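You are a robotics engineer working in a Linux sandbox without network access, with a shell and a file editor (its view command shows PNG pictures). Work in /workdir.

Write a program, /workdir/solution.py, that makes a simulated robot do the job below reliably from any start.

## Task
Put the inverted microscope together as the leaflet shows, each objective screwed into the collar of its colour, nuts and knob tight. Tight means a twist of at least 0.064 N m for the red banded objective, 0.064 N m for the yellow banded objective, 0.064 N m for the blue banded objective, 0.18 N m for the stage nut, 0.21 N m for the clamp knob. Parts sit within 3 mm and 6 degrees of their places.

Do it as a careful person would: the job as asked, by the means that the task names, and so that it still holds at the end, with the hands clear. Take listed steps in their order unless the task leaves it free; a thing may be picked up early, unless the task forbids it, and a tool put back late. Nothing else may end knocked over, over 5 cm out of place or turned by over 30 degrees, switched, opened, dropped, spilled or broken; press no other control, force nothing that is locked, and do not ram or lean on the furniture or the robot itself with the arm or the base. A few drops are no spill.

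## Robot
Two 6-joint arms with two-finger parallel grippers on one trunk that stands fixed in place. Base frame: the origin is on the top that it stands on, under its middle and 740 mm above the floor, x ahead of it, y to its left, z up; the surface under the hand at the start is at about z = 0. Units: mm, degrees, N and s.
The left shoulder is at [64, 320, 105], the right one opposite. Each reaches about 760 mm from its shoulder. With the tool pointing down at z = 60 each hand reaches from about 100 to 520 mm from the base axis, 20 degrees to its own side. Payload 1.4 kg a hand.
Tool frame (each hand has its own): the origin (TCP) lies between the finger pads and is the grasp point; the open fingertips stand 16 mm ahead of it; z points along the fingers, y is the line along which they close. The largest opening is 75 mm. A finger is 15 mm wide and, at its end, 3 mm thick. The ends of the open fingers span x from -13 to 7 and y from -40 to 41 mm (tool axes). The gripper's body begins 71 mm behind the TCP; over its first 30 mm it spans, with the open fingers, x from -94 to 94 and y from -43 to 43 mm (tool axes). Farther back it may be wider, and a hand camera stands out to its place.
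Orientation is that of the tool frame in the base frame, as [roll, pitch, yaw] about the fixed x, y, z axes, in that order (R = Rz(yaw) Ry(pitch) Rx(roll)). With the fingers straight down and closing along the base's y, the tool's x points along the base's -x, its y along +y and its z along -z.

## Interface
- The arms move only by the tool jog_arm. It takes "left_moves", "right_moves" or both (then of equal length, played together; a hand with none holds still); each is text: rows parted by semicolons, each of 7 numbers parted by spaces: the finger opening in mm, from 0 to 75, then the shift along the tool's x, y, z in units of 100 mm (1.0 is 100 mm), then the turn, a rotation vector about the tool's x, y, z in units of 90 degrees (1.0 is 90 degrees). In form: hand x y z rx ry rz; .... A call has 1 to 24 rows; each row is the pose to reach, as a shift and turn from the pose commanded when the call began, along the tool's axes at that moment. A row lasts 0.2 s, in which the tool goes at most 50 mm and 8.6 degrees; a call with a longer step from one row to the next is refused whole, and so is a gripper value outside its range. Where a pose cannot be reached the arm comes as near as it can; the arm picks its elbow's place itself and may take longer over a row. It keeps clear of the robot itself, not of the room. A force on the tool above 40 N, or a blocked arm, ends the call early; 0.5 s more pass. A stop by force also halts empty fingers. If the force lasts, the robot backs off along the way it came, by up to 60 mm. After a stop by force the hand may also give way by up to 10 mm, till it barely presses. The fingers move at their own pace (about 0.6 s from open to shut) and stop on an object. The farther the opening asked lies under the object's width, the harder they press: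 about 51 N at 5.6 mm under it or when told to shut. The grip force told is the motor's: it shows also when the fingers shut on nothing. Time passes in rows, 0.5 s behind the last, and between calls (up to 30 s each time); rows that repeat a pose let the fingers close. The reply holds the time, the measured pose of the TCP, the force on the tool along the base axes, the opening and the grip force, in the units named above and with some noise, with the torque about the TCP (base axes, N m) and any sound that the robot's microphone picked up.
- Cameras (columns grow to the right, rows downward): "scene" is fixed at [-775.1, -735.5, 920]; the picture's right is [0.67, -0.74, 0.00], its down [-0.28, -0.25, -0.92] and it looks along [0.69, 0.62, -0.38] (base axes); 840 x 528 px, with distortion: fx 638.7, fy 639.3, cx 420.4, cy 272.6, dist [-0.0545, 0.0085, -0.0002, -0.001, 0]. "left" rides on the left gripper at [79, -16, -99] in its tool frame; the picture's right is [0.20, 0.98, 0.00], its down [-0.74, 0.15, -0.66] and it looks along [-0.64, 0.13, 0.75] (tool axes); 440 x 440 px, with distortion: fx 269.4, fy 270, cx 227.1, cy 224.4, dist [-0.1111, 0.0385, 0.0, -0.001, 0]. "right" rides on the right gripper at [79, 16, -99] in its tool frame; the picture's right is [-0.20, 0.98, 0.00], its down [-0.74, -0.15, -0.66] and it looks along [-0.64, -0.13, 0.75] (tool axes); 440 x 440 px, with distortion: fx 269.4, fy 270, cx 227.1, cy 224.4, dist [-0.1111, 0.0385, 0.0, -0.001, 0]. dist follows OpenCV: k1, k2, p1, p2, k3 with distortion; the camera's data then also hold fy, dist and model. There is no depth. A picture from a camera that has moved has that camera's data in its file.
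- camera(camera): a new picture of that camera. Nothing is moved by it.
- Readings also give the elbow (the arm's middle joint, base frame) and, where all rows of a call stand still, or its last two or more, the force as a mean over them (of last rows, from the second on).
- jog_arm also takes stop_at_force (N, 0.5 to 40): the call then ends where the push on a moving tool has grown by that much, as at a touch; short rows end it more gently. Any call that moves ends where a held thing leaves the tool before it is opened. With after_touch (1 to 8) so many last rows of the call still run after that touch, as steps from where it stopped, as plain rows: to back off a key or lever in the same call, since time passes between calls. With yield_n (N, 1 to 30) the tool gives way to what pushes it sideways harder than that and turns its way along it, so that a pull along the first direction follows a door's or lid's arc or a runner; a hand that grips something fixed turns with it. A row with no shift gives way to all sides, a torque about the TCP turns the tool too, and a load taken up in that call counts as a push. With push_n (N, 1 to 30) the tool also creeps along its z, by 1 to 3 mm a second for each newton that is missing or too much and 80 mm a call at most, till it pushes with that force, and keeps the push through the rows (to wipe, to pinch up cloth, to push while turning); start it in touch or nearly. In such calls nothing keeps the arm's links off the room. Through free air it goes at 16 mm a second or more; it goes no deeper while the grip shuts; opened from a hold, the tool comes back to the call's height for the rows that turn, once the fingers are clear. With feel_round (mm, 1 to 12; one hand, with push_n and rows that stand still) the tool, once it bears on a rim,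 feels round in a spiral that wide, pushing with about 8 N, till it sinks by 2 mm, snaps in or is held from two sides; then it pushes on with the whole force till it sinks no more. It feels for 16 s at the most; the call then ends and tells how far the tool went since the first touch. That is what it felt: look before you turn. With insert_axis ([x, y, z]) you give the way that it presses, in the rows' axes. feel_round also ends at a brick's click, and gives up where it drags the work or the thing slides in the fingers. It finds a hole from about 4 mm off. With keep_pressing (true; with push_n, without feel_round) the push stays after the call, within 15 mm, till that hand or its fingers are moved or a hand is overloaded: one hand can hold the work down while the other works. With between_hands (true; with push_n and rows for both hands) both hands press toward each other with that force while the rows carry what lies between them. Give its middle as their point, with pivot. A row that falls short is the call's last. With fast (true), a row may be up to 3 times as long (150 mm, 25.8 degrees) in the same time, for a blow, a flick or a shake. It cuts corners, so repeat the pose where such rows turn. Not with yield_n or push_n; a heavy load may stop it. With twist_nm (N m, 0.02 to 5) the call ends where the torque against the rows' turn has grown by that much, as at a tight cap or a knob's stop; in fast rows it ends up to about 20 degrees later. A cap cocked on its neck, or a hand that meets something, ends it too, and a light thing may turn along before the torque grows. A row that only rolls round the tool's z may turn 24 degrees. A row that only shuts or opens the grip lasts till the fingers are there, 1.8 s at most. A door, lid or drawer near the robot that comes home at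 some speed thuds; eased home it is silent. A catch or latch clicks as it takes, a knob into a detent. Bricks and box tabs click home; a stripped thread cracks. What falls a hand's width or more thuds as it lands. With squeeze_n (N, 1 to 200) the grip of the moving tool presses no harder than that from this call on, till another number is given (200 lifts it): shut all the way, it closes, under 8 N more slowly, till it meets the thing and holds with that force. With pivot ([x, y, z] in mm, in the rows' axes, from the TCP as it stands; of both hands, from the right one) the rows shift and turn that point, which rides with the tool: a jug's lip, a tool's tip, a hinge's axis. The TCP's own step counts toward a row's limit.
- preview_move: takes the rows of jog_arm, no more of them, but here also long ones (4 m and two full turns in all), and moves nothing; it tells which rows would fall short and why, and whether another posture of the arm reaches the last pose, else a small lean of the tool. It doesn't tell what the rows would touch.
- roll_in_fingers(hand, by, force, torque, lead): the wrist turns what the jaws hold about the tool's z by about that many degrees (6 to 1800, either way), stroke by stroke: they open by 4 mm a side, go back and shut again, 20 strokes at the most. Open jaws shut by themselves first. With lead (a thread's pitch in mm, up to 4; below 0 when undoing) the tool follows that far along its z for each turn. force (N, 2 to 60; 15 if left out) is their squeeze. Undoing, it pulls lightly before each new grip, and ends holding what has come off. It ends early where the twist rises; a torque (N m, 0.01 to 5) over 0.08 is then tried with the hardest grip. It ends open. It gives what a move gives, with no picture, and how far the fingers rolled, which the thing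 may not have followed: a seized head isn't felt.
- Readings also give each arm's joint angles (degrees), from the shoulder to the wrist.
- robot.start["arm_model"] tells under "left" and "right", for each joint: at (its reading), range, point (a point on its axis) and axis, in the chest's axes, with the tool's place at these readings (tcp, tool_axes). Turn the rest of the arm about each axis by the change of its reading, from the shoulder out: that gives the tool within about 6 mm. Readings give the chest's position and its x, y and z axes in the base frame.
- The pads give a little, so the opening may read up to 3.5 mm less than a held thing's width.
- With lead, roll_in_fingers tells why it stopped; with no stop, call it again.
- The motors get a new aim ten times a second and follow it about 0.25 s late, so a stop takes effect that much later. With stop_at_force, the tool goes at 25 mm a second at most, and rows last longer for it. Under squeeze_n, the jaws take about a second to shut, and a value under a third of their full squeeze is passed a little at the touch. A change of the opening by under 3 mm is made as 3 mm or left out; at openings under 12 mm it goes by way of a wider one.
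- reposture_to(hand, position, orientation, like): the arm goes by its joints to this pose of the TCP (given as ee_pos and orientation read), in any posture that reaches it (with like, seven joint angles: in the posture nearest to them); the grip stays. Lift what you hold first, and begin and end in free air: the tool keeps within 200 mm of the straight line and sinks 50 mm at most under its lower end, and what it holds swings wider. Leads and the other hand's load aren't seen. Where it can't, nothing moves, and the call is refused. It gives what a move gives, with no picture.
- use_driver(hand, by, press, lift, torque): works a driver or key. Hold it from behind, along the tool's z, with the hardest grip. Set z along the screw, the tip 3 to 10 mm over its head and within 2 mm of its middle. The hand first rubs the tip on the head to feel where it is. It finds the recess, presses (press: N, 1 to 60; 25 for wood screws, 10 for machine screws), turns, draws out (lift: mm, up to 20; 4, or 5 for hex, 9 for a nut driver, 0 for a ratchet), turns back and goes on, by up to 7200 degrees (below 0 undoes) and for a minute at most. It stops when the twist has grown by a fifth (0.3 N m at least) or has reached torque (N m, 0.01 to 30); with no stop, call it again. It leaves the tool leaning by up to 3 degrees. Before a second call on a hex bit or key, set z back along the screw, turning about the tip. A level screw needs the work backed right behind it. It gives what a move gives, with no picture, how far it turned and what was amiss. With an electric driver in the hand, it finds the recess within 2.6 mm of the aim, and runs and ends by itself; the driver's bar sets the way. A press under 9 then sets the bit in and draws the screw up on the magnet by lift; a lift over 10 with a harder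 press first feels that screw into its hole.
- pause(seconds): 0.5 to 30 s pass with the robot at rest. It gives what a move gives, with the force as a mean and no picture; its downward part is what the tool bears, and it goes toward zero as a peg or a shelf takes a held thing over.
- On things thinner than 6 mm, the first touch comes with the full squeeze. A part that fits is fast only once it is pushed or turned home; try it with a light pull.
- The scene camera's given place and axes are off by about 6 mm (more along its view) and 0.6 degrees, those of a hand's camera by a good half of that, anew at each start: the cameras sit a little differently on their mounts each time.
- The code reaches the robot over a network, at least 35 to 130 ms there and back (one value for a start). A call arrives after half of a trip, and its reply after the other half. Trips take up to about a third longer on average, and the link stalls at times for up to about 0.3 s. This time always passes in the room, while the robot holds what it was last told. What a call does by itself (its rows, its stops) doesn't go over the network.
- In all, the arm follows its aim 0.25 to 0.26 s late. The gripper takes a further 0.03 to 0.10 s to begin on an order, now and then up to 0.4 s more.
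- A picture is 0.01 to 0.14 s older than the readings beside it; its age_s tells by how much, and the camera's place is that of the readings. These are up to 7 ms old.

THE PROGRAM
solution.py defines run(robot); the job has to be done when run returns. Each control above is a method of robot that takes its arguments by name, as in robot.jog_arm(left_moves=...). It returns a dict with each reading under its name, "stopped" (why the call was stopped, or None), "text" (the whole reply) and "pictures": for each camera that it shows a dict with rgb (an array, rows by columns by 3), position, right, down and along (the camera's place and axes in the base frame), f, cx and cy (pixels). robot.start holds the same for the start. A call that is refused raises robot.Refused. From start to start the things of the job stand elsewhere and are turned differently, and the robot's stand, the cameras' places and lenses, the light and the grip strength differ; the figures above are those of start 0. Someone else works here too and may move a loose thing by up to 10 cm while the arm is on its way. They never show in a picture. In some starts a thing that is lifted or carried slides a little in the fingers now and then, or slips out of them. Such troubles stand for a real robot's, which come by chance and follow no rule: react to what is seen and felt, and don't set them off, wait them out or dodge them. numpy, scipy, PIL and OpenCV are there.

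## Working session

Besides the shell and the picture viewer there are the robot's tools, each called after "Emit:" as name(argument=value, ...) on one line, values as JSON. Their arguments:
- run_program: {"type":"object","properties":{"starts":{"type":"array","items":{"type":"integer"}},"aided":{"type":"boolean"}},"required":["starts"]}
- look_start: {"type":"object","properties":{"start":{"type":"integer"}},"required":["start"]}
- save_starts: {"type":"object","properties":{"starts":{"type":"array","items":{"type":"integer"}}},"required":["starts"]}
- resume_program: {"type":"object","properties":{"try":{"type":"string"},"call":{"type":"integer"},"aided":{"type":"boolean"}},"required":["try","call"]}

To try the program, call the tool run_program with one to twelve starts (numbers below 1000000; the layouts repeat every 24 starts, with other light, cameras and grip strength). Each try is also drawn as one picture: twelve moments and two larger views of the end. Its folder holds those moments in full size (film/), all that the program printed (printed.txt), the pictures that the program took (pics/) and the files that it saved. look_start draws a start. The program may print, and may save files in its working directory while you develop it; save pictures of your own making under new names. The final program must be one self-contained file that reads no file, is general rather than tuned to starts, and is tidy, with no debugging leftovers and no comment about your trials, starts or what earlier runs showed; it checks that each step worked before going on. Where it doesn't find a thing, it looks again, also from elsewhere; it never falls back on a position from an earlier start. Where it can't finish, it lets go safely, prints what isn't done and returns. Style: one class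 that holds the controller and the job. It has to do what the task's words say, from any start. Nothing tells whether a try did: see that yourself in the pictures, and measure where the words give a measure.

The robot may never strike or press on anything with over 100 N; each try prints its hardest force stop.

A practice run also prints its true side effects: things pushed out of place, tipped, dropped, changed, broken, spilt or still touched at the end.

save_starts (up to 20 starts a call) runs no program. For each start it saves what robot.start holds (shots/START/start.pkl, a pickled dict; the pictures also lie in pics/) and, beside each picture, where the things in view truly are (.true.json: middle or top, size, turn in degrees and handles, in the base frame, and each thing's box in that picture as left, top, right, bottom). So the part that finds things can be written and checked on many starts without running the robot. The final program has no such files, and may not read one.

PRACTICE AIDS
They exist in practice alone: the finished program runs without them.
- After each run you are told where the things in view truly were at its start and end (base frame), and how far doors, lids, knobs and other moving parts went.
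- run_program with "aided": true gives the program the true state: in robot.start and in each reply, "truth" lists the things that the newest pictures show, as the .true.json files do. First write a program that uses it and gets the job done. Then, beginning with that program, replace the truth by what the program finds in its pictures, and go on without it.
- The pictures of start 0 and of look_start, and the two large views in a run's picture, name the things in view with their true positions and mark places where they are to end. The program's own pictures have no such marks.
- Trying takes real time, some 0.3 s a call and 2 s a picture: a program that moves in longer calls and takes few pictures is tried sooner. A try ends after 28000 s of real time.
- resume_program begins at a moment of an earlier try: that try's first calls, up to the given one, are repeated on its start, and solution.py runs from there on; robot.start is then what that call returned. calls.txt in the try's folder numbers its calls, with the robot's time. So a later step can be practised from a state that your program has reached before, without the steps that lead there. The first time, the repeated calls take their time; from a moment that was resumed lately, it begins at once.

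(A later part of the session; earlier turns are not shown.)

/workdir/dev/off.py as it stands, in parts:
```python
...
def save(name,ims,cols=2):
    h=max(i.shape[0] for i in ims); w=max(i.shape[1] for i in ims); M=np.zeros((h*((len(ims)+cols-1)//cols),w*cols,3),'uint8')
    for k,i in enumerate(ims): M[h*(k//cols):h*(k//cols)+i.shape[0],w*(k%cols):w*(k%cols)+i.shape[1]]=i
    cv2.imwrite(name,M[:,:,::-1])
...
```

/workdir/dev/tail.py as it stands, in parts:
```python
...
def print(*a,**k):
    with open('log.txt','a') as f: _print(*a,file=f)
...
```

Emit:
run_program(starts=[42,43,48,51,53,54,56,58,20,21,22,23])

```text
start 42: the program ran to its end; ended at 1684 s after 800 calls; force stops 0; side effects: none; picture: runs/045_start42/film.png
truly, at the start (base frame, mm): microscope stand middle [321.0, 273.0, 66.0], turned -87.0 degrees; nosepiece middle [187.0, 527.0, 13.0], turned -83.0 degrees; stage plate middle [203.0, 2.0, 5.0], turned -81.0 degrees; dish ring middle [397.0, 500.0, 9.0], turned -90.0 degrees; culture dish middle [425.0, -148.0, 7.0], turned -122.0 degrees; lamp pillar middle [382.0, -45.0, 91.0], turned -77.0 degrees; lamp arm middle [522.0, -73.0, 11.0], turned -105.0 degrees; condenser middle [527.0, 503.0, 24.0], turned -64.0 degrees; light filter middle [82.0, -113.0, 7.0], turned -84.0 degrees; lamp housing middle [505.0, 606.0, 25.0], turned -85.0 degrees; eyecup middle [385.0, 636.0, 10.0], turned -107.0 degrees; eyepiece middle [571.0, 667.0, 27.0], turned -70.0 degrees; red banded objective middle [176.0, 616.0, 17.0], turned -90.0 degrees; yellow banded objective middle [247.0, 701.0, 20.0], turned -113.0 degrees; blue banded objective middle [179.0, 713.0, 23.0], turned -114.0 degrees; stage nut middle [324.0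, 58.0, 7.0], turned -95.0 degrees
truly, at the end (base frame, mm): microscope stand middle [321.0, 273.0, 66.0], turned -87.0 degrees; nosepiece middle [323.0, 237.0, 65.0], turned -89.0 degrees; stage plate middle [321.0, 264.0, 115.0], turned -87.0 degrees; dish ring middle [322.0, 264.0, 122.0], turned -126.0 degrees; culture dish middle [322.0, 263.0, 132.0], turned -106.0 degrees; lamp pillar middle [328.0, 153.0, 141.0], turned -87.0 degrees; lamp arm middle [325.0, 213.0, 206.0], turned -87.0 degrees; condenser middle [322.0, 265.0, 198.0], turned -89.0 degrees; lamp housing middle [322.0, 265.0, 235.0], turned -124.0 degrees; eyepiece middle [282.0, 404.0, 126.0], turned -56.0 degrees; eyecup middle [345.0, 419.0, 150.0], turned -104.0 degrees; eyepiece middle [346.0, 408.0, 126.0], turned -51.0 degrees; eyecup middle [281.0, 416.0, 150.0], turned -92.0 degrees; yellow banded objective middle [348.0, 223.0, 80.0], turned 172.0 degrees; blue banded objective middle [299.0, 222.0, 83.0], turned 160.0 degrees; stage nut middle [380.0, 336.0, 127.0], turned -67.0 degrees
The red objective is tight: the wrist reads 0.28 N m.
The yellow objective is tight: the wrist reads 0.24 N m.
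The blue objective is tight: the wrist reads 0.29 N m.
The stage nut 1 is tight: the wrist reads 0.34 N m.
The stage nut 2 is tight: the wrist reads 0.33 N m.
The clamp knob is tight: the wrist reads 0.34 N m.
Trouble: the eyecup is not where it was.
The microscope is put together.

start 43: the program ran to its end; ended at 1854 s after 904 calls; force stops 0; side effects: none; picture: runs/045_start43/film.png
truly, at the start (base frame, mm): microscope stand middle [314.0, 278.0, 66.0], turned -85.0 degrees; nosepiece middle [192.0, 523.0, 13.0], turned -57.0 degrees; stage plate middle [276.0, -15.0, 5.0], turned -89.0 degrees; dish ring middle [326.0, 490.0, 9.0], turned -79.0 degrees; culture dish middle [229.0, -145.0, 7.0], turned -88.0 degrees; lamp pillar middle [371.0, -168.0, 91.0], turned -79.0 degrees; lamp arm middle [551.0, -49.0, 11.0], turned -67.0 degrees; condenser middle [423.0, 526.0, 24.0], turned -82.0 degrees; light filter middle [162.0, -6.0, 7.0], turned -59.0 degrees; lamp housing middle [478.0, 615.0, 25.0], turned -86.0 degrees; eyepiece middle [309.0, 586.0, 27.0], turned -104.0 degrees; eyecup middle [351.0, 639.0, 10.0], turned -91.0 degrees; eyepiece middle [460.0, 692.0, 27.0], turned -121.0 degrees; eyecup middle [397.0, 709.0, 10.0], turned -101.0 degrees; red banded objective middle [165.0, 649.0, 17.0], turned -112.0 degrees; yellow banded objective middle [271.0, 637.0, 20.0], turned -80.0 degrees
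truly, at the end (base frame, mm): microscope stand middle [314.0, 278.0, 66.0], turned -85.0 degrees; nosepiece middle [317.0, 242.0, 65.0], turned -87.0 degrees; stage plate middle [315.0, 269.0, 115.0], turned -85.0 degrees; dish ring middle [314.0, 269.0, 122.0], turned -93.0 degrees; lamp pillar middle [325.0, 158.0, 141.0], turned -85.0 degrees; lamp arm middle [320.0, 218.0, 206.0], turned -86.0 degrees; condenser middle [316.0, 270.0, 198.0], turned -104.0 degrees; lamp housing middle [317.0, 271.0, 235.0], turned -138.0 degrees; eyepiece middle [335.0, 413.0, 126.0], turned -101.0 degrees; eyecup middle [271.0, 420.0, 150.0], turned -99.0 degrees; eyepiece middle [271.0, 408.0, 126.0], turned -113.0 degrees; eyecup middle [335.0, 425.0, 150.0], turned -100.0 degrees; yellow banded objective middle [342.0, 229.0, 80.0], turned -154.0 degrees; stage nut middle [371.0, 342.0, 127.0], turned -111.0 degrees; stage nut middle [259.0, 197.0, 127.0], turned -144.0 degrees; clamp knob middle [324.0, 158.0, 225.0], turned 167.0 degrees
The red objective is tight: the wrist reads 0.22 N m.
The yellow objective is tight: the wrist reads 0.23 N m.
The blue objective is tight: the wrist reads 0.37 N m.
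The stage nut 1 is tight: the wrist reads 0.37 N m.
Trouble: the arm could not follow its path.
The stage nut 2 is tight: the wrist reads 0.34 N m.
The clamp knob is tight: the wrist reads 0.38 N m.
The microscope is put together.

start 48: the program ran to its end; ended at 1740 s after 810 calls; force stops 0; side effects: none; picture: runs/045_start48/film.png
truly, at the start (base frame, mm): microscope stand middle [330.0, 290.0, 66.0], turned -82.0 degrees; nosepiece middle [195.0, 531.0, 13.0], turned -90.0 degrees; stage plate middle [195.0, 22.0, 5.0], turned -100.0 degrees; dish ring middle [379.0, 525.0, 9.0], turned -89.0 degrees; culture dish middle [370.0, -114.0, 7.0], turned -116.0 degrees; lamp pillar middle [320.0, -25.0, 91.0], turned -54.0 degrees; lamp arm middle [468.0, -80.0, 11.0], turned -101.0 degrees; condenser middle [492.0, 531.0, 24.0], turned -72.0 degrees; light filter middle [197.0, -142.0, 7.0], turned -65.0 degrees; lamp housing middle [477.0, 617.0, 25.0], turned -86.0 degrees; eyepiece middle [267.0, 634.0, 27.0], turned -112.0 degrees; eyecup middle [380.0, 619.0, 10.0], turned -108.0 degrees; eyepiece middle [536.0, 681.0, 27.0], turned -124.0 degrees; eyecup middle [424.0, 692.0, 10.0], turned -65.0 degrees; red banded objective middle [107.0, 511.0, 17.0], turned -103.0 degrees; yellow banded objective middle [216.0, 670.0, 20.0], turned -78.0 degrees
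truly, at the end (base frame, mm): microscope stand middle [330.0, 290.0, 66.0], turned -82.0 degrees; nosepiece middle [335.0, 253.0, 65.0], turned -85.0 degrees; stage plate middle [332.0, 280.0, 115.0], turned -82.0 degrees; dish ring middle [332.0, 280.0, 122.0], turned -114.0 degrees; culture dish middle [332.0, 280.0, 132.0], turned -111.0 degrees; lamp pillar middle [346.0, 170.0, 141.0], turned -82.0 degrees; lamp arm middle [339.0, 230.0, 206.0], turned -83.0 degrees; lamp housing middle [333.0, 282.0, 235.0], turned -138.0 degrees; eyepiece middle [345.0, 426.0, 126.0], turned -117.0 degrees; eyecup middle [343.0, 437.0, 150.0], turned -101.0 degrees; eyepiece middle [281.0, 417.0, 126.0], turned -117.0 degrees; eyecup middle [280.0, 429.0, 150.0], turned -66.0 degrees; stage nut middle [384.0, 356.0, 127.0], turned -59.0 degrees; clamp knob middle [346.0, 170.0, 225.0], turned 160.0 degrees; tube cap middle [272.0, -679.0, 227.0], turned -22.0 degrees; tube cap middle [311.0, -675.0, 227.0], turned 25.0 degrees
The red objective is tight: the wrist reads 0.27 N m.
The yellow objective is tight: the wrist reads 0.22 N m.
The blue objective is tight: the wrist reads 0.26 N m.
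The stage nut 1 is tight: the wrist reads 0.33 N m.
The stage nut 2 is tight: the wrist reads 0.34 N m.
The clamp knob is tight: the wrist reads 0.38 N m.
The microscope is put together.

start 51: the program ran to its end; ended at 2377 s after 1216 calls; force stops 0; side effects: none; picture: runs/045_start51/film.png
truly, at the start (base frame, mm): microscope stand middle [297.0, 296.0, 66.0], turned -102.0 degrees; nosepiece middle [207.0, 545.0, 13.0], turned -90.0 degrees; stage plate middle [220.0, 2.0, 5.0], turned -105.0 degrees; dish ring middle [309.0, 535.0, 9.0], turned -111.0 degrees; culture dish middle [368.0, -53.0, 7.0], turned -124.0 degrees; lamp pillar middle [372.0, -163.0, 91.0], turned -103.0 degrees; lamp arm middle [483.0, -75.0, 11.0], turned -86.0 degrees; condenser middle [433.0, 518.0, 24.0], turned -104.0 degrees; light filter middle [158.0, -154.0, 7.0], turned -95.0 degrees; lamp housing middle [540.0, 592.0, 25.0], turned -94.0 degrees; eyepiece middle [267.0, 644.0, 27.0], turned -66.0 degrees; eyecup middle [425.0, 614.0, 10.0], turned -72.0 degrees; eyepiece middle [533.0, 665.0, 27.0], turned -79.0 degrees; eyecup middle [359.0, 709.0, 10.0], turned -79.0 degrees; red banded objective middle [153.0, 624.0, 17.0], turned -130.0 degrees; yellow banded objective middle [254.0, 699.0, 20.0], turned -95.0 degrees
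truly, at the end (base frame, mm): microscope stand middle [294.0, 298.0, 66.0], turned -103.0 degrees; nosepiece middle [286.0, 262.0, 65.0], turned -104.0 degrees; stage plate middle [292.0, 290.0, 115.0], turned -102.0 degrees; dish ring middle [292.0, 290.0, 122.0], turned -149.0 degrees; lamp pillar middle [267.0, 180.0, 141.0], turned -103.0 degrees; lamp arm middle [281.0, 239.0, 206.0], turned -103.0 degrees; lamp housing middle [293.0, 289.0, 235.0], turned -140.0 degrees; eyepiece middle [293.0, 434.0, 126.0], turned -69.0 degrees; eyecup middle [357.0, 432.0, 150.0], turned -74.0 degrees; eyepiece middle [355.0, 421.0, 126.0], turned -79.0 degrees; eyecup middle [295.0, 446.0, 150.0], turned -95.0 degrees; stage nut middle [217.0, 237.0, 127.0], turned -148.0 degrees; clamp knob middle [268.0, 181.0, 225.0], turned 137.0 degrees; tube cap middle [311.0, -675.0, 227.0], turned 25.0 degrees; tube cap middle [272.0, -679.0, 227.0], turned -22.0 degrees; tube cap middle [232.0, -684.0, 227.0], turned -6.0 degrees
The red objective is tight: the wrist reads 0.26 N m.
The yellow objective is tight: the wrist reads 0.27 N m.
The blue objective is tight: the wrist reads 0.29 N m.
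The stage nut 1 is tight: the wrist reads 0.34 N m.
The stage nut 2 is tight: the wrist reads 0.35 N m.
Trouble: the lamp pillar does not sit well.
Trouble: the lamp pillar is not where it was.
Trouble: the lamp pillar does not sit well.
Trouble: the lamp pillar does not find its seat.
Trouble: the lamp pillar does not sit well.
The clamp knob is tight: the wrist reads 0.36 N m.
Trouble: the eyecup 1 does not find its seat.
The microscope is put together.

start 53: the program ran to its end; ended at 1710 s after 820 calls; force stops 0; side effects: none; picture: runs/045_start53/film.png
truly, at the start (base frame, mm): microscope stand middle [289.0, 298.0, 66.0], turned -89.0 degrees; stage plate middle [243.0, 13.0, 5.0], turned -107.0 degrees; dish ring middle [358.0, 494.0, 9.0], turned -90.0 degrees; culture dish middle [382.0, -69.0, 7.0], turned -112.0 degrees; lamp pillar middle [378.0, -155.0, 91.0], turned -100.0 degrees; lamp arm middle [462.0, -52.0, 11.0], turned -93.0 degrees; condenser middle [433.0, 519.0, 24.0], turned -122.0 degrees; light filter middle [227.0, -132.0, 7.0], turned -74.0 degrees; lamp housing middle [495.0, 603.0, 25.0], turned -86.0 degrees; eyepiece middle [553.0, 666.0, 27.0], turned -100.0 degrees; eyecup middle [360.0, 733.0, 10.0], turned -102.0 degrees; red banded objective middle [106.0, 626.0, 17.0], turned -86.0 degrees; yellow banded objective middle [232.0, 670.0, 20.0], turned -113.0 degrees; blue banded objective middle [189.0, 674.0, 23.0], turned -82.0 degrees; stage nut middle [397.0, 71.0, 7.0], turned -71.0 degrees; stage nut middle [389.0, -16.0, 7.0], turned -101.0 degrees
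truly, at the end (base frame, mm): microscope stand middle [289.0, 298.0, 66.0], turned -89.0 degrees; nosepiece middle [289.0, 261.0, 65.0], turned -91.0 degrees; stage plate middle [289.0, 288.0, 115.0], turned -89.0 degrees; dish ring middle [289.0, 289.0, 122.0], turned 165.0 degrees; culture dish middle [290.0, 289.0, 132.0], turned -65.0 degrees; lamp pillar middle [291.0, 177.0, 141.0], turned -89.0 degrees; lamp arm middle [290.0, 238.0, 206.0], turned -90.0 degrees; condenser middle [290.0, 290.0, 198.0], turned -132.0 degrees; lamp housing middle [291.0, 290.0, 235.0], turned -124.0 degrees; eyepiece middle [255.0, 430.0, 126.0], turned -82.0 degrees; eyecup middle [319.0, 443.0, 150.0], turned -94.0 degrees; eyepiece middle [319.0, 431.0, 126.0], turned -82.0 degrees; eyecup middle [255.0, 442.0, 150.0], turned -94.0 degrees; yellow banded objective middle [313.0, 247.0, 80.0], turned -160.0 degrees; blue banded objective middle [265.0, 247.0, 83.0], turned -163.0 degrees; stage nut middle [228.0, 221.0, 127.0], turned -100.0 degrees
The red objective is tight: the wrist reads 0.35 N m.
The yellow objective is tight: the wrist reads 0.39 N m.
The blue objective is tight: the wrist reads 0.23 N m.
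The stage nut 1 is tight: the wrist reads 0.38 N m.
The stage nut 2 is tight: the wrist reads 0.37 N m.
The clamp knob is tight: the wrist reads 0.34 N m.
The microscope is put together.

start 54: the program ran to its end; ended at 2034 s after 1053 calls; force stops 0; side effects: none; picture: runs/045_start54/film.png
truly, at the start (base frame, mm): microscope stand middle [251.0, 290.0, 66.0], turned -94.0 degrees; nosepiece middle [171.0, 545.0, 13.0], turned -94.0 degrees; stage plate middle [185.0, 8.0, 5.0], turned -101.0 degrees; culture dish middle [279.0, -126.0, 7.0], turned -107.0 degrees; lamp pillar middle [347.0, -177.0, 91.0], turned -94.0 degrees; lamp arm middle [440.0, -57.0, 11.0], turned -126.0 degrees; condenser middle [405.0, 453.0, 24.0], turned -84.0 degrees; light filter middle [220.0, -157.0, 7.0], turned -64.0 degrees; lamp housing middle [512.0, 549.0, 25.0], turned -115.0 degrees; eyepiece middle [346.0, 756.0, 27.0], turned -126.0 degrees; eyecup middle [266.0, 720.0, 10.0], turned -96.0 degrees; red banded objective middle [258.0, 594.0, 17.0], turned -103.0 degrees; yellow banded objective middle [235.0, 664.0, 20.0], turned -85.0 degrees; blue banded objective middle [91.0, 608.0, 23.0], turned -114.0 degrees; stage nut middle [382.0, 192.0, 7.0], turned -93.0 degrees; stage nut middle [450.0, 133.0, 7.0], turned -83.0 degrees
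truly, at the end (base frame, mm): microscope stand middle [251.0, 290.0, 66.0], turned -94.0 degrees; nosepiece middle [248.0, 254.0, 65.0], turned -96.0 degrees; stage plate middle [251.0, 281.0, 115.0], turned -94.0 degrees; dish ring middle [251.0, 281.0, 122.0], turned -108.0 degrees; culture dish middle [252.0, 281.0, 132.0], turned -53.0 degrees; lamp pillar middle [242.0, 170.0, 141.0], turned -94.0 degrees; lamp arm middle [246.0, 230.0, 206.0], turned -94.0 degrees; condenser middle [251.0, 282.0, 198.0], turned -64.0 degrees; lamp housing middle [251.0, 283.0, 235.0], turned -154.0 degrees; eyepiece middle [229.0, 425.0, 126.0], turned -60.0 degrees; eyecup middle [293.0, 432.0, 150.0], turned -40.0 degrees; eyepiece middle [292.0, 421.0, 126.0], turned -142.0 degrees; eyecup middle [230.0, 437.0, 150.0], turned -111.0 degrees; yellow banded objective middle [271.0, 237.0, 80.0], turned -169.0 degrees; blue banded objective middle [222.0, 243.0, 83.0], turned 142.0 degrees; stage nut middle [183.0, 219.0, 127.0], turned -106.0 degrees
The red objective is tight: the wrist reads 0.32 N m.
The yellow objective is tight: the wrist reads 0.39 N m.
The blue objective is tight: the wrist reads 0.22 N m.
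The stage nut 1 is tight: the wrist reads 0.38 N m.
The stage nut 2 is tight: the wrist reads 0.35 N m.
Trouble: the lamp pillar does not find its seat.
The clamp knob is tight: the wrist reads 0.41 N m.
The microscope is put together.

start 56: the program ran to its end; ended at 1662 s after 820 calls; force stops 0; side effects: none; picture: runs/045_start56/film.png
truly, at the start (base frame, mm): microscope stand middle [297.0, 300.0, 66.0], turned -113.0 degrees; nosepiece middle [202.0, 541.0, 13.0], turned -91.0 degrees; stage plate middle [222.0, -8.0, 5.0], turned -97.0 degrees; dish ring middle [366.0, 530.0, 9.0], turned -89.0 degrees; culture dish middle [332.0, -176.0, 7.0], turned -72.0 degrees; lamp pillar middle [342.0, -39.0, 91.0], turned -83.0 degrees; lamp arm middle [422.0, -104.0, 11.0], turned -100.0 degrees; condenser middle [509.0, 469.0, 24.0], turned -77.0 degrees; light filter middle [160.0, -156.0, 7.0], turned -66.0 degrees; lamp housing middle [509.0, 579.0, 25.0], turned -122.0 degrees; eyepiece middle [288.0, 580.0, 27.0], turned -54.0 degrees; eyecup middle [375.0, 631.0, 10.0], turned -91.0 degrees; eyepiece middle [512.0, 699.0, 27.0], turned -77.0 degrees; eyecup middle [382.0, 692.0, 10.0], turned -86.0 degrees; red banded objective middle [222.0, 616.0, 17.0], turned -65.0 degrees; yellow banded objective middle [223.0, 679.0, 20.0], turned -52.0 degrees
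truly, at the end (base frame, mm): microscope stand middle [297.0, 300.0, 66.0], turned -113.0 degrees; nosepiece middle [283.0, 266.0, 65.0], turned -115.0 degrees; stage plate middle [294.0, 293.0, 115.0], turned -113.0 degrees; dish ring middle [294.0, 292.0, 122.0], turned -97.0 degrees; culture dish middle [294.0, 292.0, 132.0], turned -26.0 degrees; lamp pillar middle [251.0, 189.0, 141.0], turned -113.0 degrees; lamp arm middle [274.0, 244.0, 206.0], turned -113.0 degrees; condenser middle [295.0, 292.0, 198.0], turned -69.0 degrees; lamp housing middle [296.0, 292.0, 235.0], turned -161.0 degrees; eyepiece middle [320.0, 435.0, 126.0], turned -48.0 degrees; eyecup middle [383.0, 421.0, 150.0], turned -103.0 degrees; eyepiece middle [378.0, 410.0, 126.0], turned -88.0 degrees; eyecup middle [324.0, 446.0, 150.0], turned -97.0 degrees; blue banded objective middle [255.0, 264.0, 83.0], turned -150.0 degrees; stage nut middle [211.0, 254.0, 127.0], turned -153.0 degrees; stage nut middle [377.0, 330.0, 127.0], turned -72.0 degrees
The red objective is tight: the wrist reads 0.23 N m.
The yellow objective is tight: the wrist reads 0.24 N m.
The blue objective is tight: the wrist reads 0.29 N m.
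Trouble: the stage nut is not where it was.
The stage nut 1 is tight: the wrist reads 0.40 N m.
The stage nut 2 is tight: the wrist reads 0.35 N m.
The clamp knob is tight: the wrist reads 0.37 N m.
The microscope is put together.

start 58: the program ran to its end; ended at 1706 s after 835 calls; force stops 0; side effects: none; picture: runs/045_start58/film.png
truly, at the start (base frame, mm): microscope stand middle [328.0, 309.0, 66.0], turned -81.0 degrees; nosepiece middle [254.0, 547.0, 13.0], turned -96.0 degrees; stage plate middle [174.0, 12.0, 5.0], turned -87.0 degrees; dish ring middle [350.0, 552.0, 9.0], turned -97.0 degrees; culture dish middle [395.0, -49.0, 7.0], turned -67.0 degrees; lamp pillar middle [313.0, -35.0, 91.0], turned -92.0 degrees; lamp arm middle [565.0, -34.0, 11.0], turned -119.0 degrees; condenser middle [435.0, 533.0, 24.0], turned -92.0 degrees; light filter middle [203.0, -105.0, 7.0], turned -88.0 degrees; lamp housing middle [505.0, 564.0, 25.0], turned -106.0 degrees; eyepiece middle [245.0, 659.0, 27.0], turned -109.0 degrees; eyecup middle [407.0, 627.0, 10.0], turned -89.0 degrees; eyepiece middle [471.0, 652.0, 27.0], turned -55.0 degrees; eyecup middle [291.0, 716.0, 10.0], turned -99.0 degrees; red banded objective middle [113.0, 524.0, 17.0], turned -67.0 degrees; yellow banded objective middle [177.0, 678.0, 20.0], turned -61.0 degrees
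truly, at the end (base frame, mm): microscope stand middle [328.0, 309.0, 66.0], turned -81.0 degrees; nosepiece middle [334.0, 273.0, 65.0], turned -83.0 degrees; stage plate middle [330.0, 301.0, 115.0], turned -81.0 degrees; dish ring middle [330.0, 302.0, 122.0], turned -134.0 degrees; culture dish middle [330.0, 302.0, 132.0], turned 18.0 degrees; lamp pillar middle [348.0, 190.0, 141.0], turned -81.0 degrees; lamp arm middle [338.0, 249.0, 206.0], turned -81.0 degrees; condenser middle [330.0, 301.0, 198.0], turned -105.0 degrees; lamp housing middle [331.0, 301.0, 235.0], turned -93.0 degrees; eyepiece middle [275.0, 435.0, 126.0], turned -109.0 degrees; eyecup middle [336.0, 456.0, 150.0], turned -81.0 degrees; eyepiece middle [338.0, 445.0, 126.0], turned -29.0 degrees; eyecup middle [273.0, 446.0, 150.0], turned -107.0 degrees; yellow banded objective middle [360.0, 262.0, 80.0], turned -130.0 degrees; blue banded objective middle [312.0, 256.0, 83.0], turned -146.0 degrees; stage nut middle [380.0, 377.0, 127.0], turned -68.0 degrees
The red objective is tight: the wrist reads 0.32 N m.
The yellow objective is tight: the wrist reads 0.34 N m.
The blue objective is tight: the wrist reads 0.31 N m.
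The stage nut 1 is tight: the wrist reads 0.36 N m.
The stage nut 2 is tight: the wrist reads 0.33 N m.
Trouble: the culture dish is not where it was.
The clamp knob is tight: the wrist reads 0.42 N m.
Trouble: the lamp housing is not where it was.
The microscope is put together.

start 20: the program ran to its end; ended at 1834 s after 860 calls; force stops 0; side effects: none; picture: runs/045_start20/film.png
truly, at the start (base frame, mm): microscope stand middle [252.0, 300.0, 66.0], turned -85.0 degrees; nosepiece middle [126.0, 527.0, 13.0], turned -69.0 degrees; stage plate middle [261.0, 10.0, 5.0], turned -72.0 degrees; dish ring middle [357.0, 508.0, 9.0], turned -98.0 degrees; culture dish middle [308.0, -142.0, 7.0], turned -73.0 degrees; lamp pillar middle [370.0, -148.0, 91.0], turned -78.0 degrees; lamp arm middle [457.0, -75.0, 11.0], turned -80.0 degrees; condenser middle [433.0, 513.0, 24.0], turned -72.0 degrees; light filter middle [199.0, -130.0, 7.0], turned -120.0 degrees; lamp housing middle [518.0, 572.0, 25.0], turned -92.0 degrees; eyepiece middle [439.0, 577.0, 27.0], turned -105.0 degrees; eyecup middle [335.0, 620.0, 10.0], turned -53.0 degrees; eyepiece middle [546.0, 654.0, 27.0], turned -75.0 degrees; eyecup middle [479.0, 672.0, 10.0], turned -75.0 degrees; red banded objective middle [229.0, 629.0, 17.0], turned -103.0 degrees; yellow banded objective middle [280.0, 536.0, 20.0], turned -69.0 degrees
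truly, at the end (base frame, mm): microscope stand middle [252.0, 300.0, 66.0], turned -85.0 degrees; nosepiece middle [255.0, 264.0, 65.0], turned -87.0 degrees; stage plate middle [254.0, 291.0, 115.0], turned -85.0 degrees; dish ring middle [254.0, 291.0, 122.0], turned -108.0 degrees; culture dish middle [254.0, 291.0, 132.0], turned -52.0 degrees; lamp pillar middle [262.0, 180.0, 141.0], turned 95.0 degrees; lamp arm middle [257.0, 240.0, 206.0], turned -85.0 degrees; lamp housing middle [254.0, 293.0, 235.0], turned -135.0 degrees; eyepiece middle [210.0, 430.0, 126.0], turned -80.0 degrees; eyecup middle [272.0, 447.0, 150.0], turned -38.0 degrees; eyepiece middle [274.0, 435.0, 126.0], turned -78.0 degrees; eyecup middle [209.0, 442.0, 150.0], turned -38.0 degrees; stage nut middle [196.0, 220.0, 127.0], turned -121.0 degrees; stage nut middle [309.0, 364.0, 127.0], turned -87.0 degrees; clamp knob middle [262.0, 181.0, 225.0], turned 126.0 degrees; tube cap middle [272.0, -679.0, 227.0], turned -22.0 degrees
The red objective is tight: the wrist reads 0.23 N m.
The yellow objective is tight: the wrist reads 0.28 N m.
The blue objective is tight: the wrist reads 0.23 N m.
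The stage nut 1 is tight: the wrist reads 0.36 N m.
The stage nut 2 is tight: the wrist reads 0.35 N m.
Trouble: the lamp pillar is not where it was.
The clamp knob is tight: the wrist reads 0.40 N m.
The microscope is put together.

start 21: the program ran to its end; ended at 1871 s after 860 calls; force stops 0; side effects: none; picture: runs/045_start21/film.png
truly, at the start (base frame, mm): microscope stand middle [310.0, 307.0, 66.0], turned -77.0 degrees; nosepiece middle [204.0, 544.0, 13.0], turned -89.0 degrees; stage plate middle [243.0, 15.0, 5.0], turned -113.0 degrees; dish ring middle [325.0, 558.0, 9.0], turned -96.0 degrees; culture dish middle [197.0, -124.0, 7.0], turned -87.0 degrees; lamp pillar middle [335.0, -134.0, 91.0], turned -93.0 degrees; lamp arm middle [467.0, -92.0, 11.0], turned -109.0 degrees; condenser middle [440.0, 521.0, 24.0], turned -94.0 degrees; light filter middle [110.0, -130.0, 7.0], turned -109.0 degrees; lamp housing middle [564.0, 557.0, 25.0], turned -87.0 degrees; eyepiece middle [256.0, 654.0, 27.0], turned -77.0 degrees; eyecup middle [420.0, 589.0, 10.0], turned -103.0 degrees; eyepiece middle [480.0, 655.0, 27.0], turned -73.0 degrees; eyecup middle [350.0, 626.0, 10.0], turned -85.0 degrees; red banded objective middle [116.0, 627.0, 17.0], turned -61.0 degrees; yellow banded objective middle [206.0, 672.0, 20.0], turned -106.0 degrees
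truly, at the end (base frame, mm): microscope stand middle [310.0, 307.0, 66.0], turned -77.0 degrees; nosepiece middle [318.0, 271.0, 65.0], turned -80.0 degrees; stage plate middle [311.0, 298.0, 115.0], turned -77.0 degrees; dish ring middle [311.0, 298.0, 122.0], turned -134.0 degrees; lamp pillar middle [336.0, 189.0, 141.0], turned -77.0 degrees; lamp arm middle [323.0, 248.0, 206.0], turned -78.0 degrees; condenser middle [312.0, 299.0, 198.0], turned -92.0 degrees; lamp housing middle [313.0, 299.0, 235.0], turned -82.0 degrees; eyepiece middle [250.0, 430.0, 126.0], turned -82.0 degrees; eyecup middle [247.0, 441.0, 150.0], turned -75.0 degrees; eyepiece middle [312.0, 444.0, 126.0], turned -51.0 degrees; eyecup middle [309.0, 455.0, 150.0], turned -82.0 degrees; stage nut middle [357.0, 378.0, 127.0], turned -80.0 degrees; stage nut middle [266.0, 219.0, 127.0], turned -93.0 degrees; clamp knob middle [336.0, 190.0, 225.0], turned 171.0 degrees; tube cap middle [272.0, -679.0, 227.0], turned -22.0 degrees
The red objective is tight: the wrist reads 0.30 N m.
The yellow objective is tight: the wrist reads 0.39 N m.
The blue objective is tight: the wrist reads 0.36 N m.
The stage nut 1 is tight: the wrist reads 0.33 N m.
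The stage nut 2 is tight: the wrist reads 0.40 N m.
The clamp knob is tight: the wrist reads 0.40 N m.
Trouble: the light filter is not where it was.
The microscope is put together.

start 22: the program ran to its end; ended at 1027 s after 445 calls; force stops 0; side effects: none; picture: runs/045_start22/film.png
truly, at the start (base frame, mm): microscope stand middle [302.0, 297.0, 66.0], turned -106.0 degrees; nosepiece middle [237.0, 539.0, 13.0], turned -97.0 degrees; stage plate middle [215.0, 8.0, 5.0], turned -92.0 degrees; dish ring middle [356.0, 526.0, 9.0], turned -54.0 degrees; culture dish middle [223.0, -145.0, 7.0], turned -55.0 degrees; lamp pillar middle [346.0, -180.0, 91.0], turned -120.0 degrees; lamp arm middle [388.0, -59.0, 11.0], turned -100.0 degrees; condenser middle [522.0, 516.0, 24.0], turned -79.0 degrees; light filter middle [127.0, -111.0, 7.0], turned -94.0 degrees; lamp housing middle [481.0, 591.0, 25.0], turned -92.0 degrees; eyepiece middle [263.0, 622.0, 27.0], turned -101.0 degrees; eyecup middle [383.0, 605.0, 10.0], turned -95.0 degrees; eyepiece middle [561.0, 592.0, 27.0], turned -102.0 degrees; eyecup middle [416.0, 703.0, 10.0], turned -91.0 degrees; red banded objective middle [215.0, 626.0, 17.0], turned -95.0 degrees; blue banded objective middle [91.0, 592.0, 23.0], turned -83.0 degrees
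truly, at the end (base frame, mm): microscope stand middle [302.0, 297.0, 66.0], turned -106.0 degrees; nosepiece middle [292.0, 262.0, 65.0], turned -108.0 degrees; stage plate middle [300.0, 290.0, 115.0], turned -106.0 degrees; dish ring middle [356.0, 526.0, 9.0], turned -54.0 degrees; lamp pillar middle [346.0, -180.0, 91.0], turned -120.0 degrees; lamp arm middle [388.0, -59.0, 11.0], turned -100.0 degrees; condenser middle [522.0, 516.0, 24.0], turned -79.0 degrees; light filter middle [127.0, -111.0, 7.0], turned -94.0 degrees; lamp housing middle [481.0, 591.0, 25.0], turned -92.0 degrees; eyepiece middle [263.0, 622.0, 27.0], turned -101.0 degrees; eyecup middle [383.0, 605.0, 10.0], turned -95.0 degrees; eyepiece middle [561.0, 592.0, 27.0], turned -102.0 degrees; eyecup middle [416.0, 703.0, 10.0], turned -91.0 degrees; yellow banded objective middle [310.0, 241.0, 80.0], turned 171.0 degrees; blue banded objective middle [264.0, 257.0, 83.0], turned 172.0 degrees; stage nut middle [478.0, 209.0, 13.0], turned -1.0 degrees
Trouble: a part slipped out of the fingers.
Trouble: a part slipped out of the fingers.
The red objective is tight: the wrist reads 0.22 N m.
The yellow objective is tight: the wrist reads 0.32 N m.
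Trouble: a part slipped out of the fingers.
The blue objective is tight: the wrist reads 0.25 N m.
Trouble: a part slipped out of the fingers.
The stage nut 1 is tight: the wrist reads 0.33 N m.
Trouble: there is no grip for the stage nut on its side.
Trouble: there is no grip for the stage nut on its side.
Trouble: there is no grip for the stage nut on its side.
Trouble: there is no grip for the stage nut on its side.
Trouble: there is no grip for the stage nut on its side.
Trouble: there is no grip for the stage nut on its side.
Trouble: there is no grip for the stage nut on its side.
Trouble: there is no grip for the stage nut on its side.
Not done: stage nut 2, dish ring, culture dish, lamp pillar, lamp arm, clamp knob, condenser, light filter, lamp housing, eyepiece 1, eyepiece 2, eyecup 1, eyecup 2.

start 23: the program ran to its end; ended at 1939 s after 965 calls; force stops 0; side effects: none; picture: runs/045_start23/film.png
truly, at the start (base frame, mm): microscope stand middle [279.0, 291.0, 66.0], turned -109.0 degrees; nosepiece middle [124.0, 521.0, 13.0], turned -94.0 degrees; stage plate middle [257.0, 12.0, 5.0], turned -96.0 degrees; dish ring middle [346.0, 513.0, 9.0], turned -104.0 degrees; culture dish middle [249.0, -131.0, 7.0], turned -87.0 degrees; lamp pillar middle [269.0, -182.0, 91.0], turned -86.0 degrees; lamp arm middle [408.0, -65.0, 11.0], turned -110.0 degrees; condenser middle [424.0, 521.0, 24.0], turned -98.0 degrees; light filter middle [124.0, -137.0, 7.0], turned -116.0 degrees; lamp housing middle [496.0, 579.0, 25.0], turned -105.0 degrees; eyepiece middle [295.0, 617.0, 27.0], turned -125.0 degrees; eyecup middle [417.0, 607.0, 10.0], turned -75.0 degrees; yellow banded objective middle [240.0, 684.0, 20.0],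 turned -116.0 degrees; blue banded objective middle [95.0, 664.0, 23.0], turned -115.0 degrees; stage nut middle [447.0, 149.0, 7.0], turned -111.0 degrees; stage nut middle [414.0, 86.0, 7.0], turned -126.0 degrees
truly, at the end (base frame, mm): microscope stand middle [279.0, 291.0, 66.0], turned -109.0 degrees; nosepiece middle [267.0, 256.0, 65.0], turned -111.0 degrees; stage plate middle [276.0, 284.0, 115.0], turned -109.0 degrees; dish ring middle [276.0, 284.0, 122.0], turned -119.0 degrees; culture dish middle [277.0, 285.0, 132.0], turned -28.0 degrees; lamp pillar middle [239.0, 177.0, 141.0], turned -109.0 degrees; lamp arm middle [260.0, 234.0, 206.0], turned -109.0 degrees; lamp housing middle [278.0, 283.0, 235.0], turned -148.0 degrees; eyepiece middle [292.0, 427.0, 126.0], turned -138.0 degrees; eyecup middle [296.0, 438.0, 150.0], turned -65.0 degrees; eyepiece middle [353.0, 406.0, 126.0], turned -122.0 degrees; eyecup middle [357.0, 417.0, 150.0], turned -104.0 degrees; blue banded objective middle [239.0, 252.0, 83.0], turned 155.0 degrees; stage nut middle [195.0, 239.0, 127.0], turned -141.0 degrees; clamp knob middle [240.0, 177.0, 225.0], turned -175.0 degrees; tube cap middle [311.0, -675.0, 227.0], turned 25.0 degrees
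The red objective is tight: the wrist reads 0.27 N m.
The yellow objective is tight: the wrist reads 0.22 N m.
The blue objective is tight: the wrist reads 0.25 N m.
The stage nut 1 is tight: the wrist reads 0.32 N m.
The stage nut 2 is tight: the wrist reads 0.35 N m.
Trouble: a part slipped out of the fingers.
The clamp knob is tight: the wrist reads 0.36 N m.
The microscope is put together.
```

```bash
cd /workdir; ls runs/045_start22 runs/045_start22/film; ls runs/045_start22/pics | tail -8; tail -12 runs/045_start22/calls.txt | cut -c1-150; python3 -c "
from PIL import Image
import glob
for f in sorted(glob.glob('runs/045_start22/film/*'))[-3:]+['runs/045_start22/film.png']: print(f,Image.open(f).size)"
```

```text
runs/045_start22:
calls.txt
film
film.png
pics
printed.txt
solution.py

runs/045_start22/film:
00_0s.png
01_56s.png
02_85s.png
03_142s.png
04_181s.png
05_260s.png
06_323s.png
07_451s.png
08_567s.png
09_787s.png
10_924s.png
11_1027s.png
468_left.json
468_left.png
471_left.json
471_left.png
473_left.json
473_left.png
477_left.json
477_left.png
434 997.6 s pause
435 998.4 s jog_arm
436 1003.0 s pause
437 1003.8 s jog_arm
438 1008.5 s pause
439 1009.3 s jog_arm
440 1014.0 s pause
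441 1014.8 s jog_arm
442 1019.3 s pause
443 1020.0 s jog_arm
444 1022.8 s jog_arm
445 1026.6 s jog_arm
runs/045_start22/film/09_787s.png (640, 400)
runs/045_start22/film/10_924s.png (640, 400)
runs/045_start22/film/11_1027s.png (640, 400)
runs/045_start22/film.png (1280, 1000)
```

View /workdir/runs/045_start22/film.png

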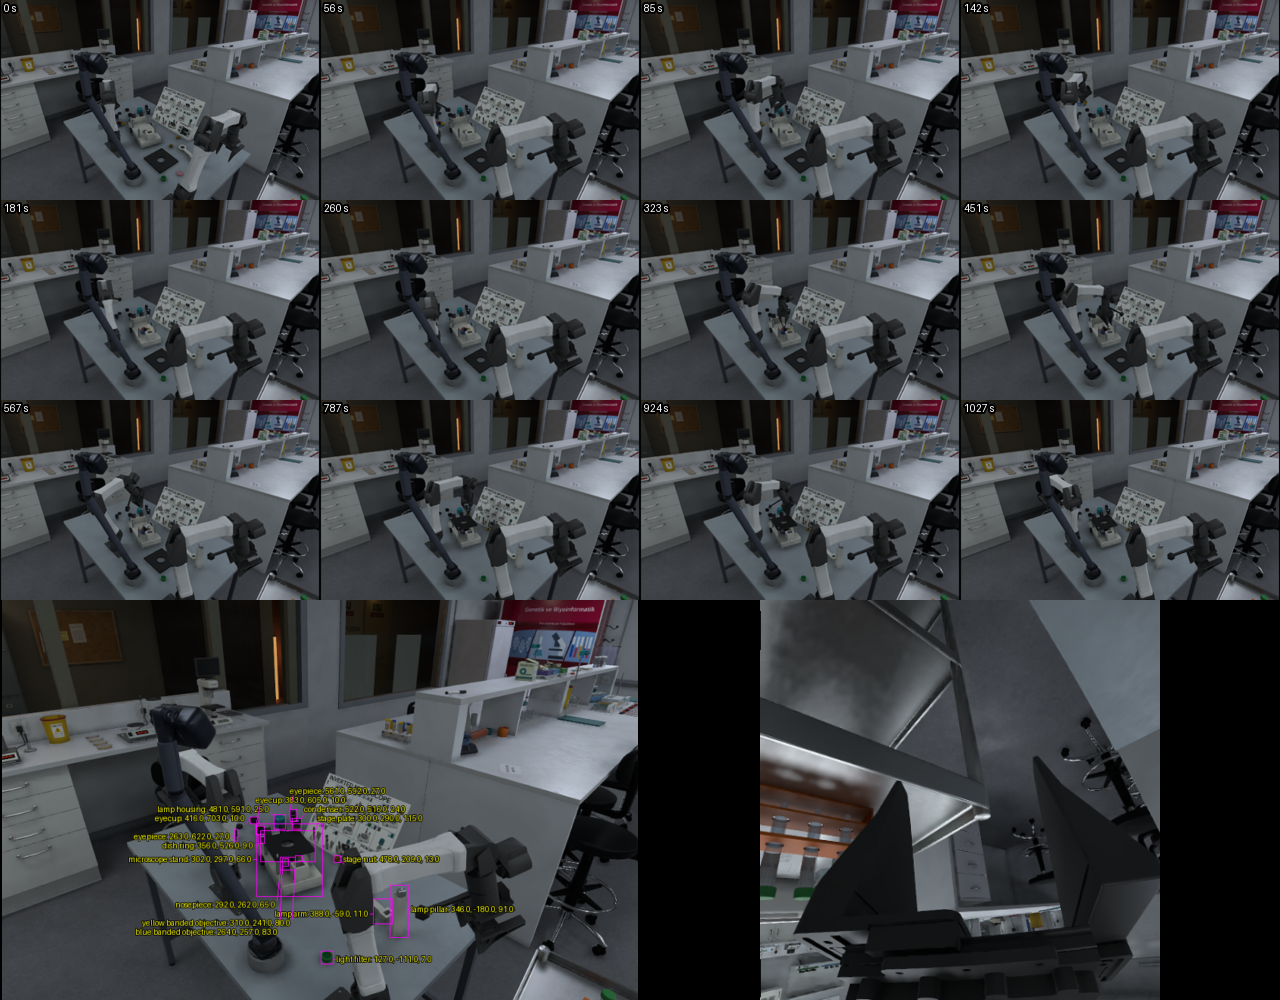

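```bash
cd /workdir; python3 - <<'EOF'
from PIL import Image, ImageDraw
import glob, numpy as np
S=[42,43,48,51,53,54,56,58,20,21,22,23]
M=Image.new('RGB',(4*400,3*400))
for k,s in enumerate(S):
    f=sorted(glob.glob(f'runs/045_start{s}/film/*'))[-1]
    im=Image.open(f).convert('RGB').crop((215,150,375,310)).resize((400,400),Image.LANCZOS)
    a=np.asarray(im).astype(float); a=np.clip(a/np.percentile(a,99)*240,0,255); im=Image.fromarray(a.astype('uint8'))
    ImageDraw.Draw(im).text((4,4),str(s),fill=(255,255,0)); M.paste(im,(400*(k%4),400*(k//4)))
M.save('v/a.png')
fs=sorted(glob.glob('runs/045_start22/pics/*.png'),key=lambda f:int(f.split('/')[-1].split('_')[0]))
print(len(fs),[f.split('/')[-1][:-4] for f in fs[-32:]])
M=Image.new('RGB',(4*400,3*400))
for k,f in enumerate(fs[-24::2]):
    im=Image.open(f).convert('RGB').rotate(180).resize((400,400)); a=np.asarray(im).astype(float); im=Image.fromarray(np.clip(a*1.5,0,255).astype('uint8'))
    ImageDraw.Draw(im).text((4,4),f.split('/')[-1],fill=(255,255,0)); M.paste(im,(400*(k%4),400*(k//4)))
M.save('v/b.png')
EOF
```

```text
117 ['337_left', '340_left', '342_left', '348_left', '352_left', '354_left', '361_left', '365_left', '369_left', '371_left', '375_left', '380_left', '382_left', '384_left', '387_left', '391_left', '394_left', '396_left', '400_left', '404_left', '408_left', '410_left', '418_left', '426_left', '433_left', '441_left', '448_left', '461_left', '468_left', '471_left', '473_left', '477_left']
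```

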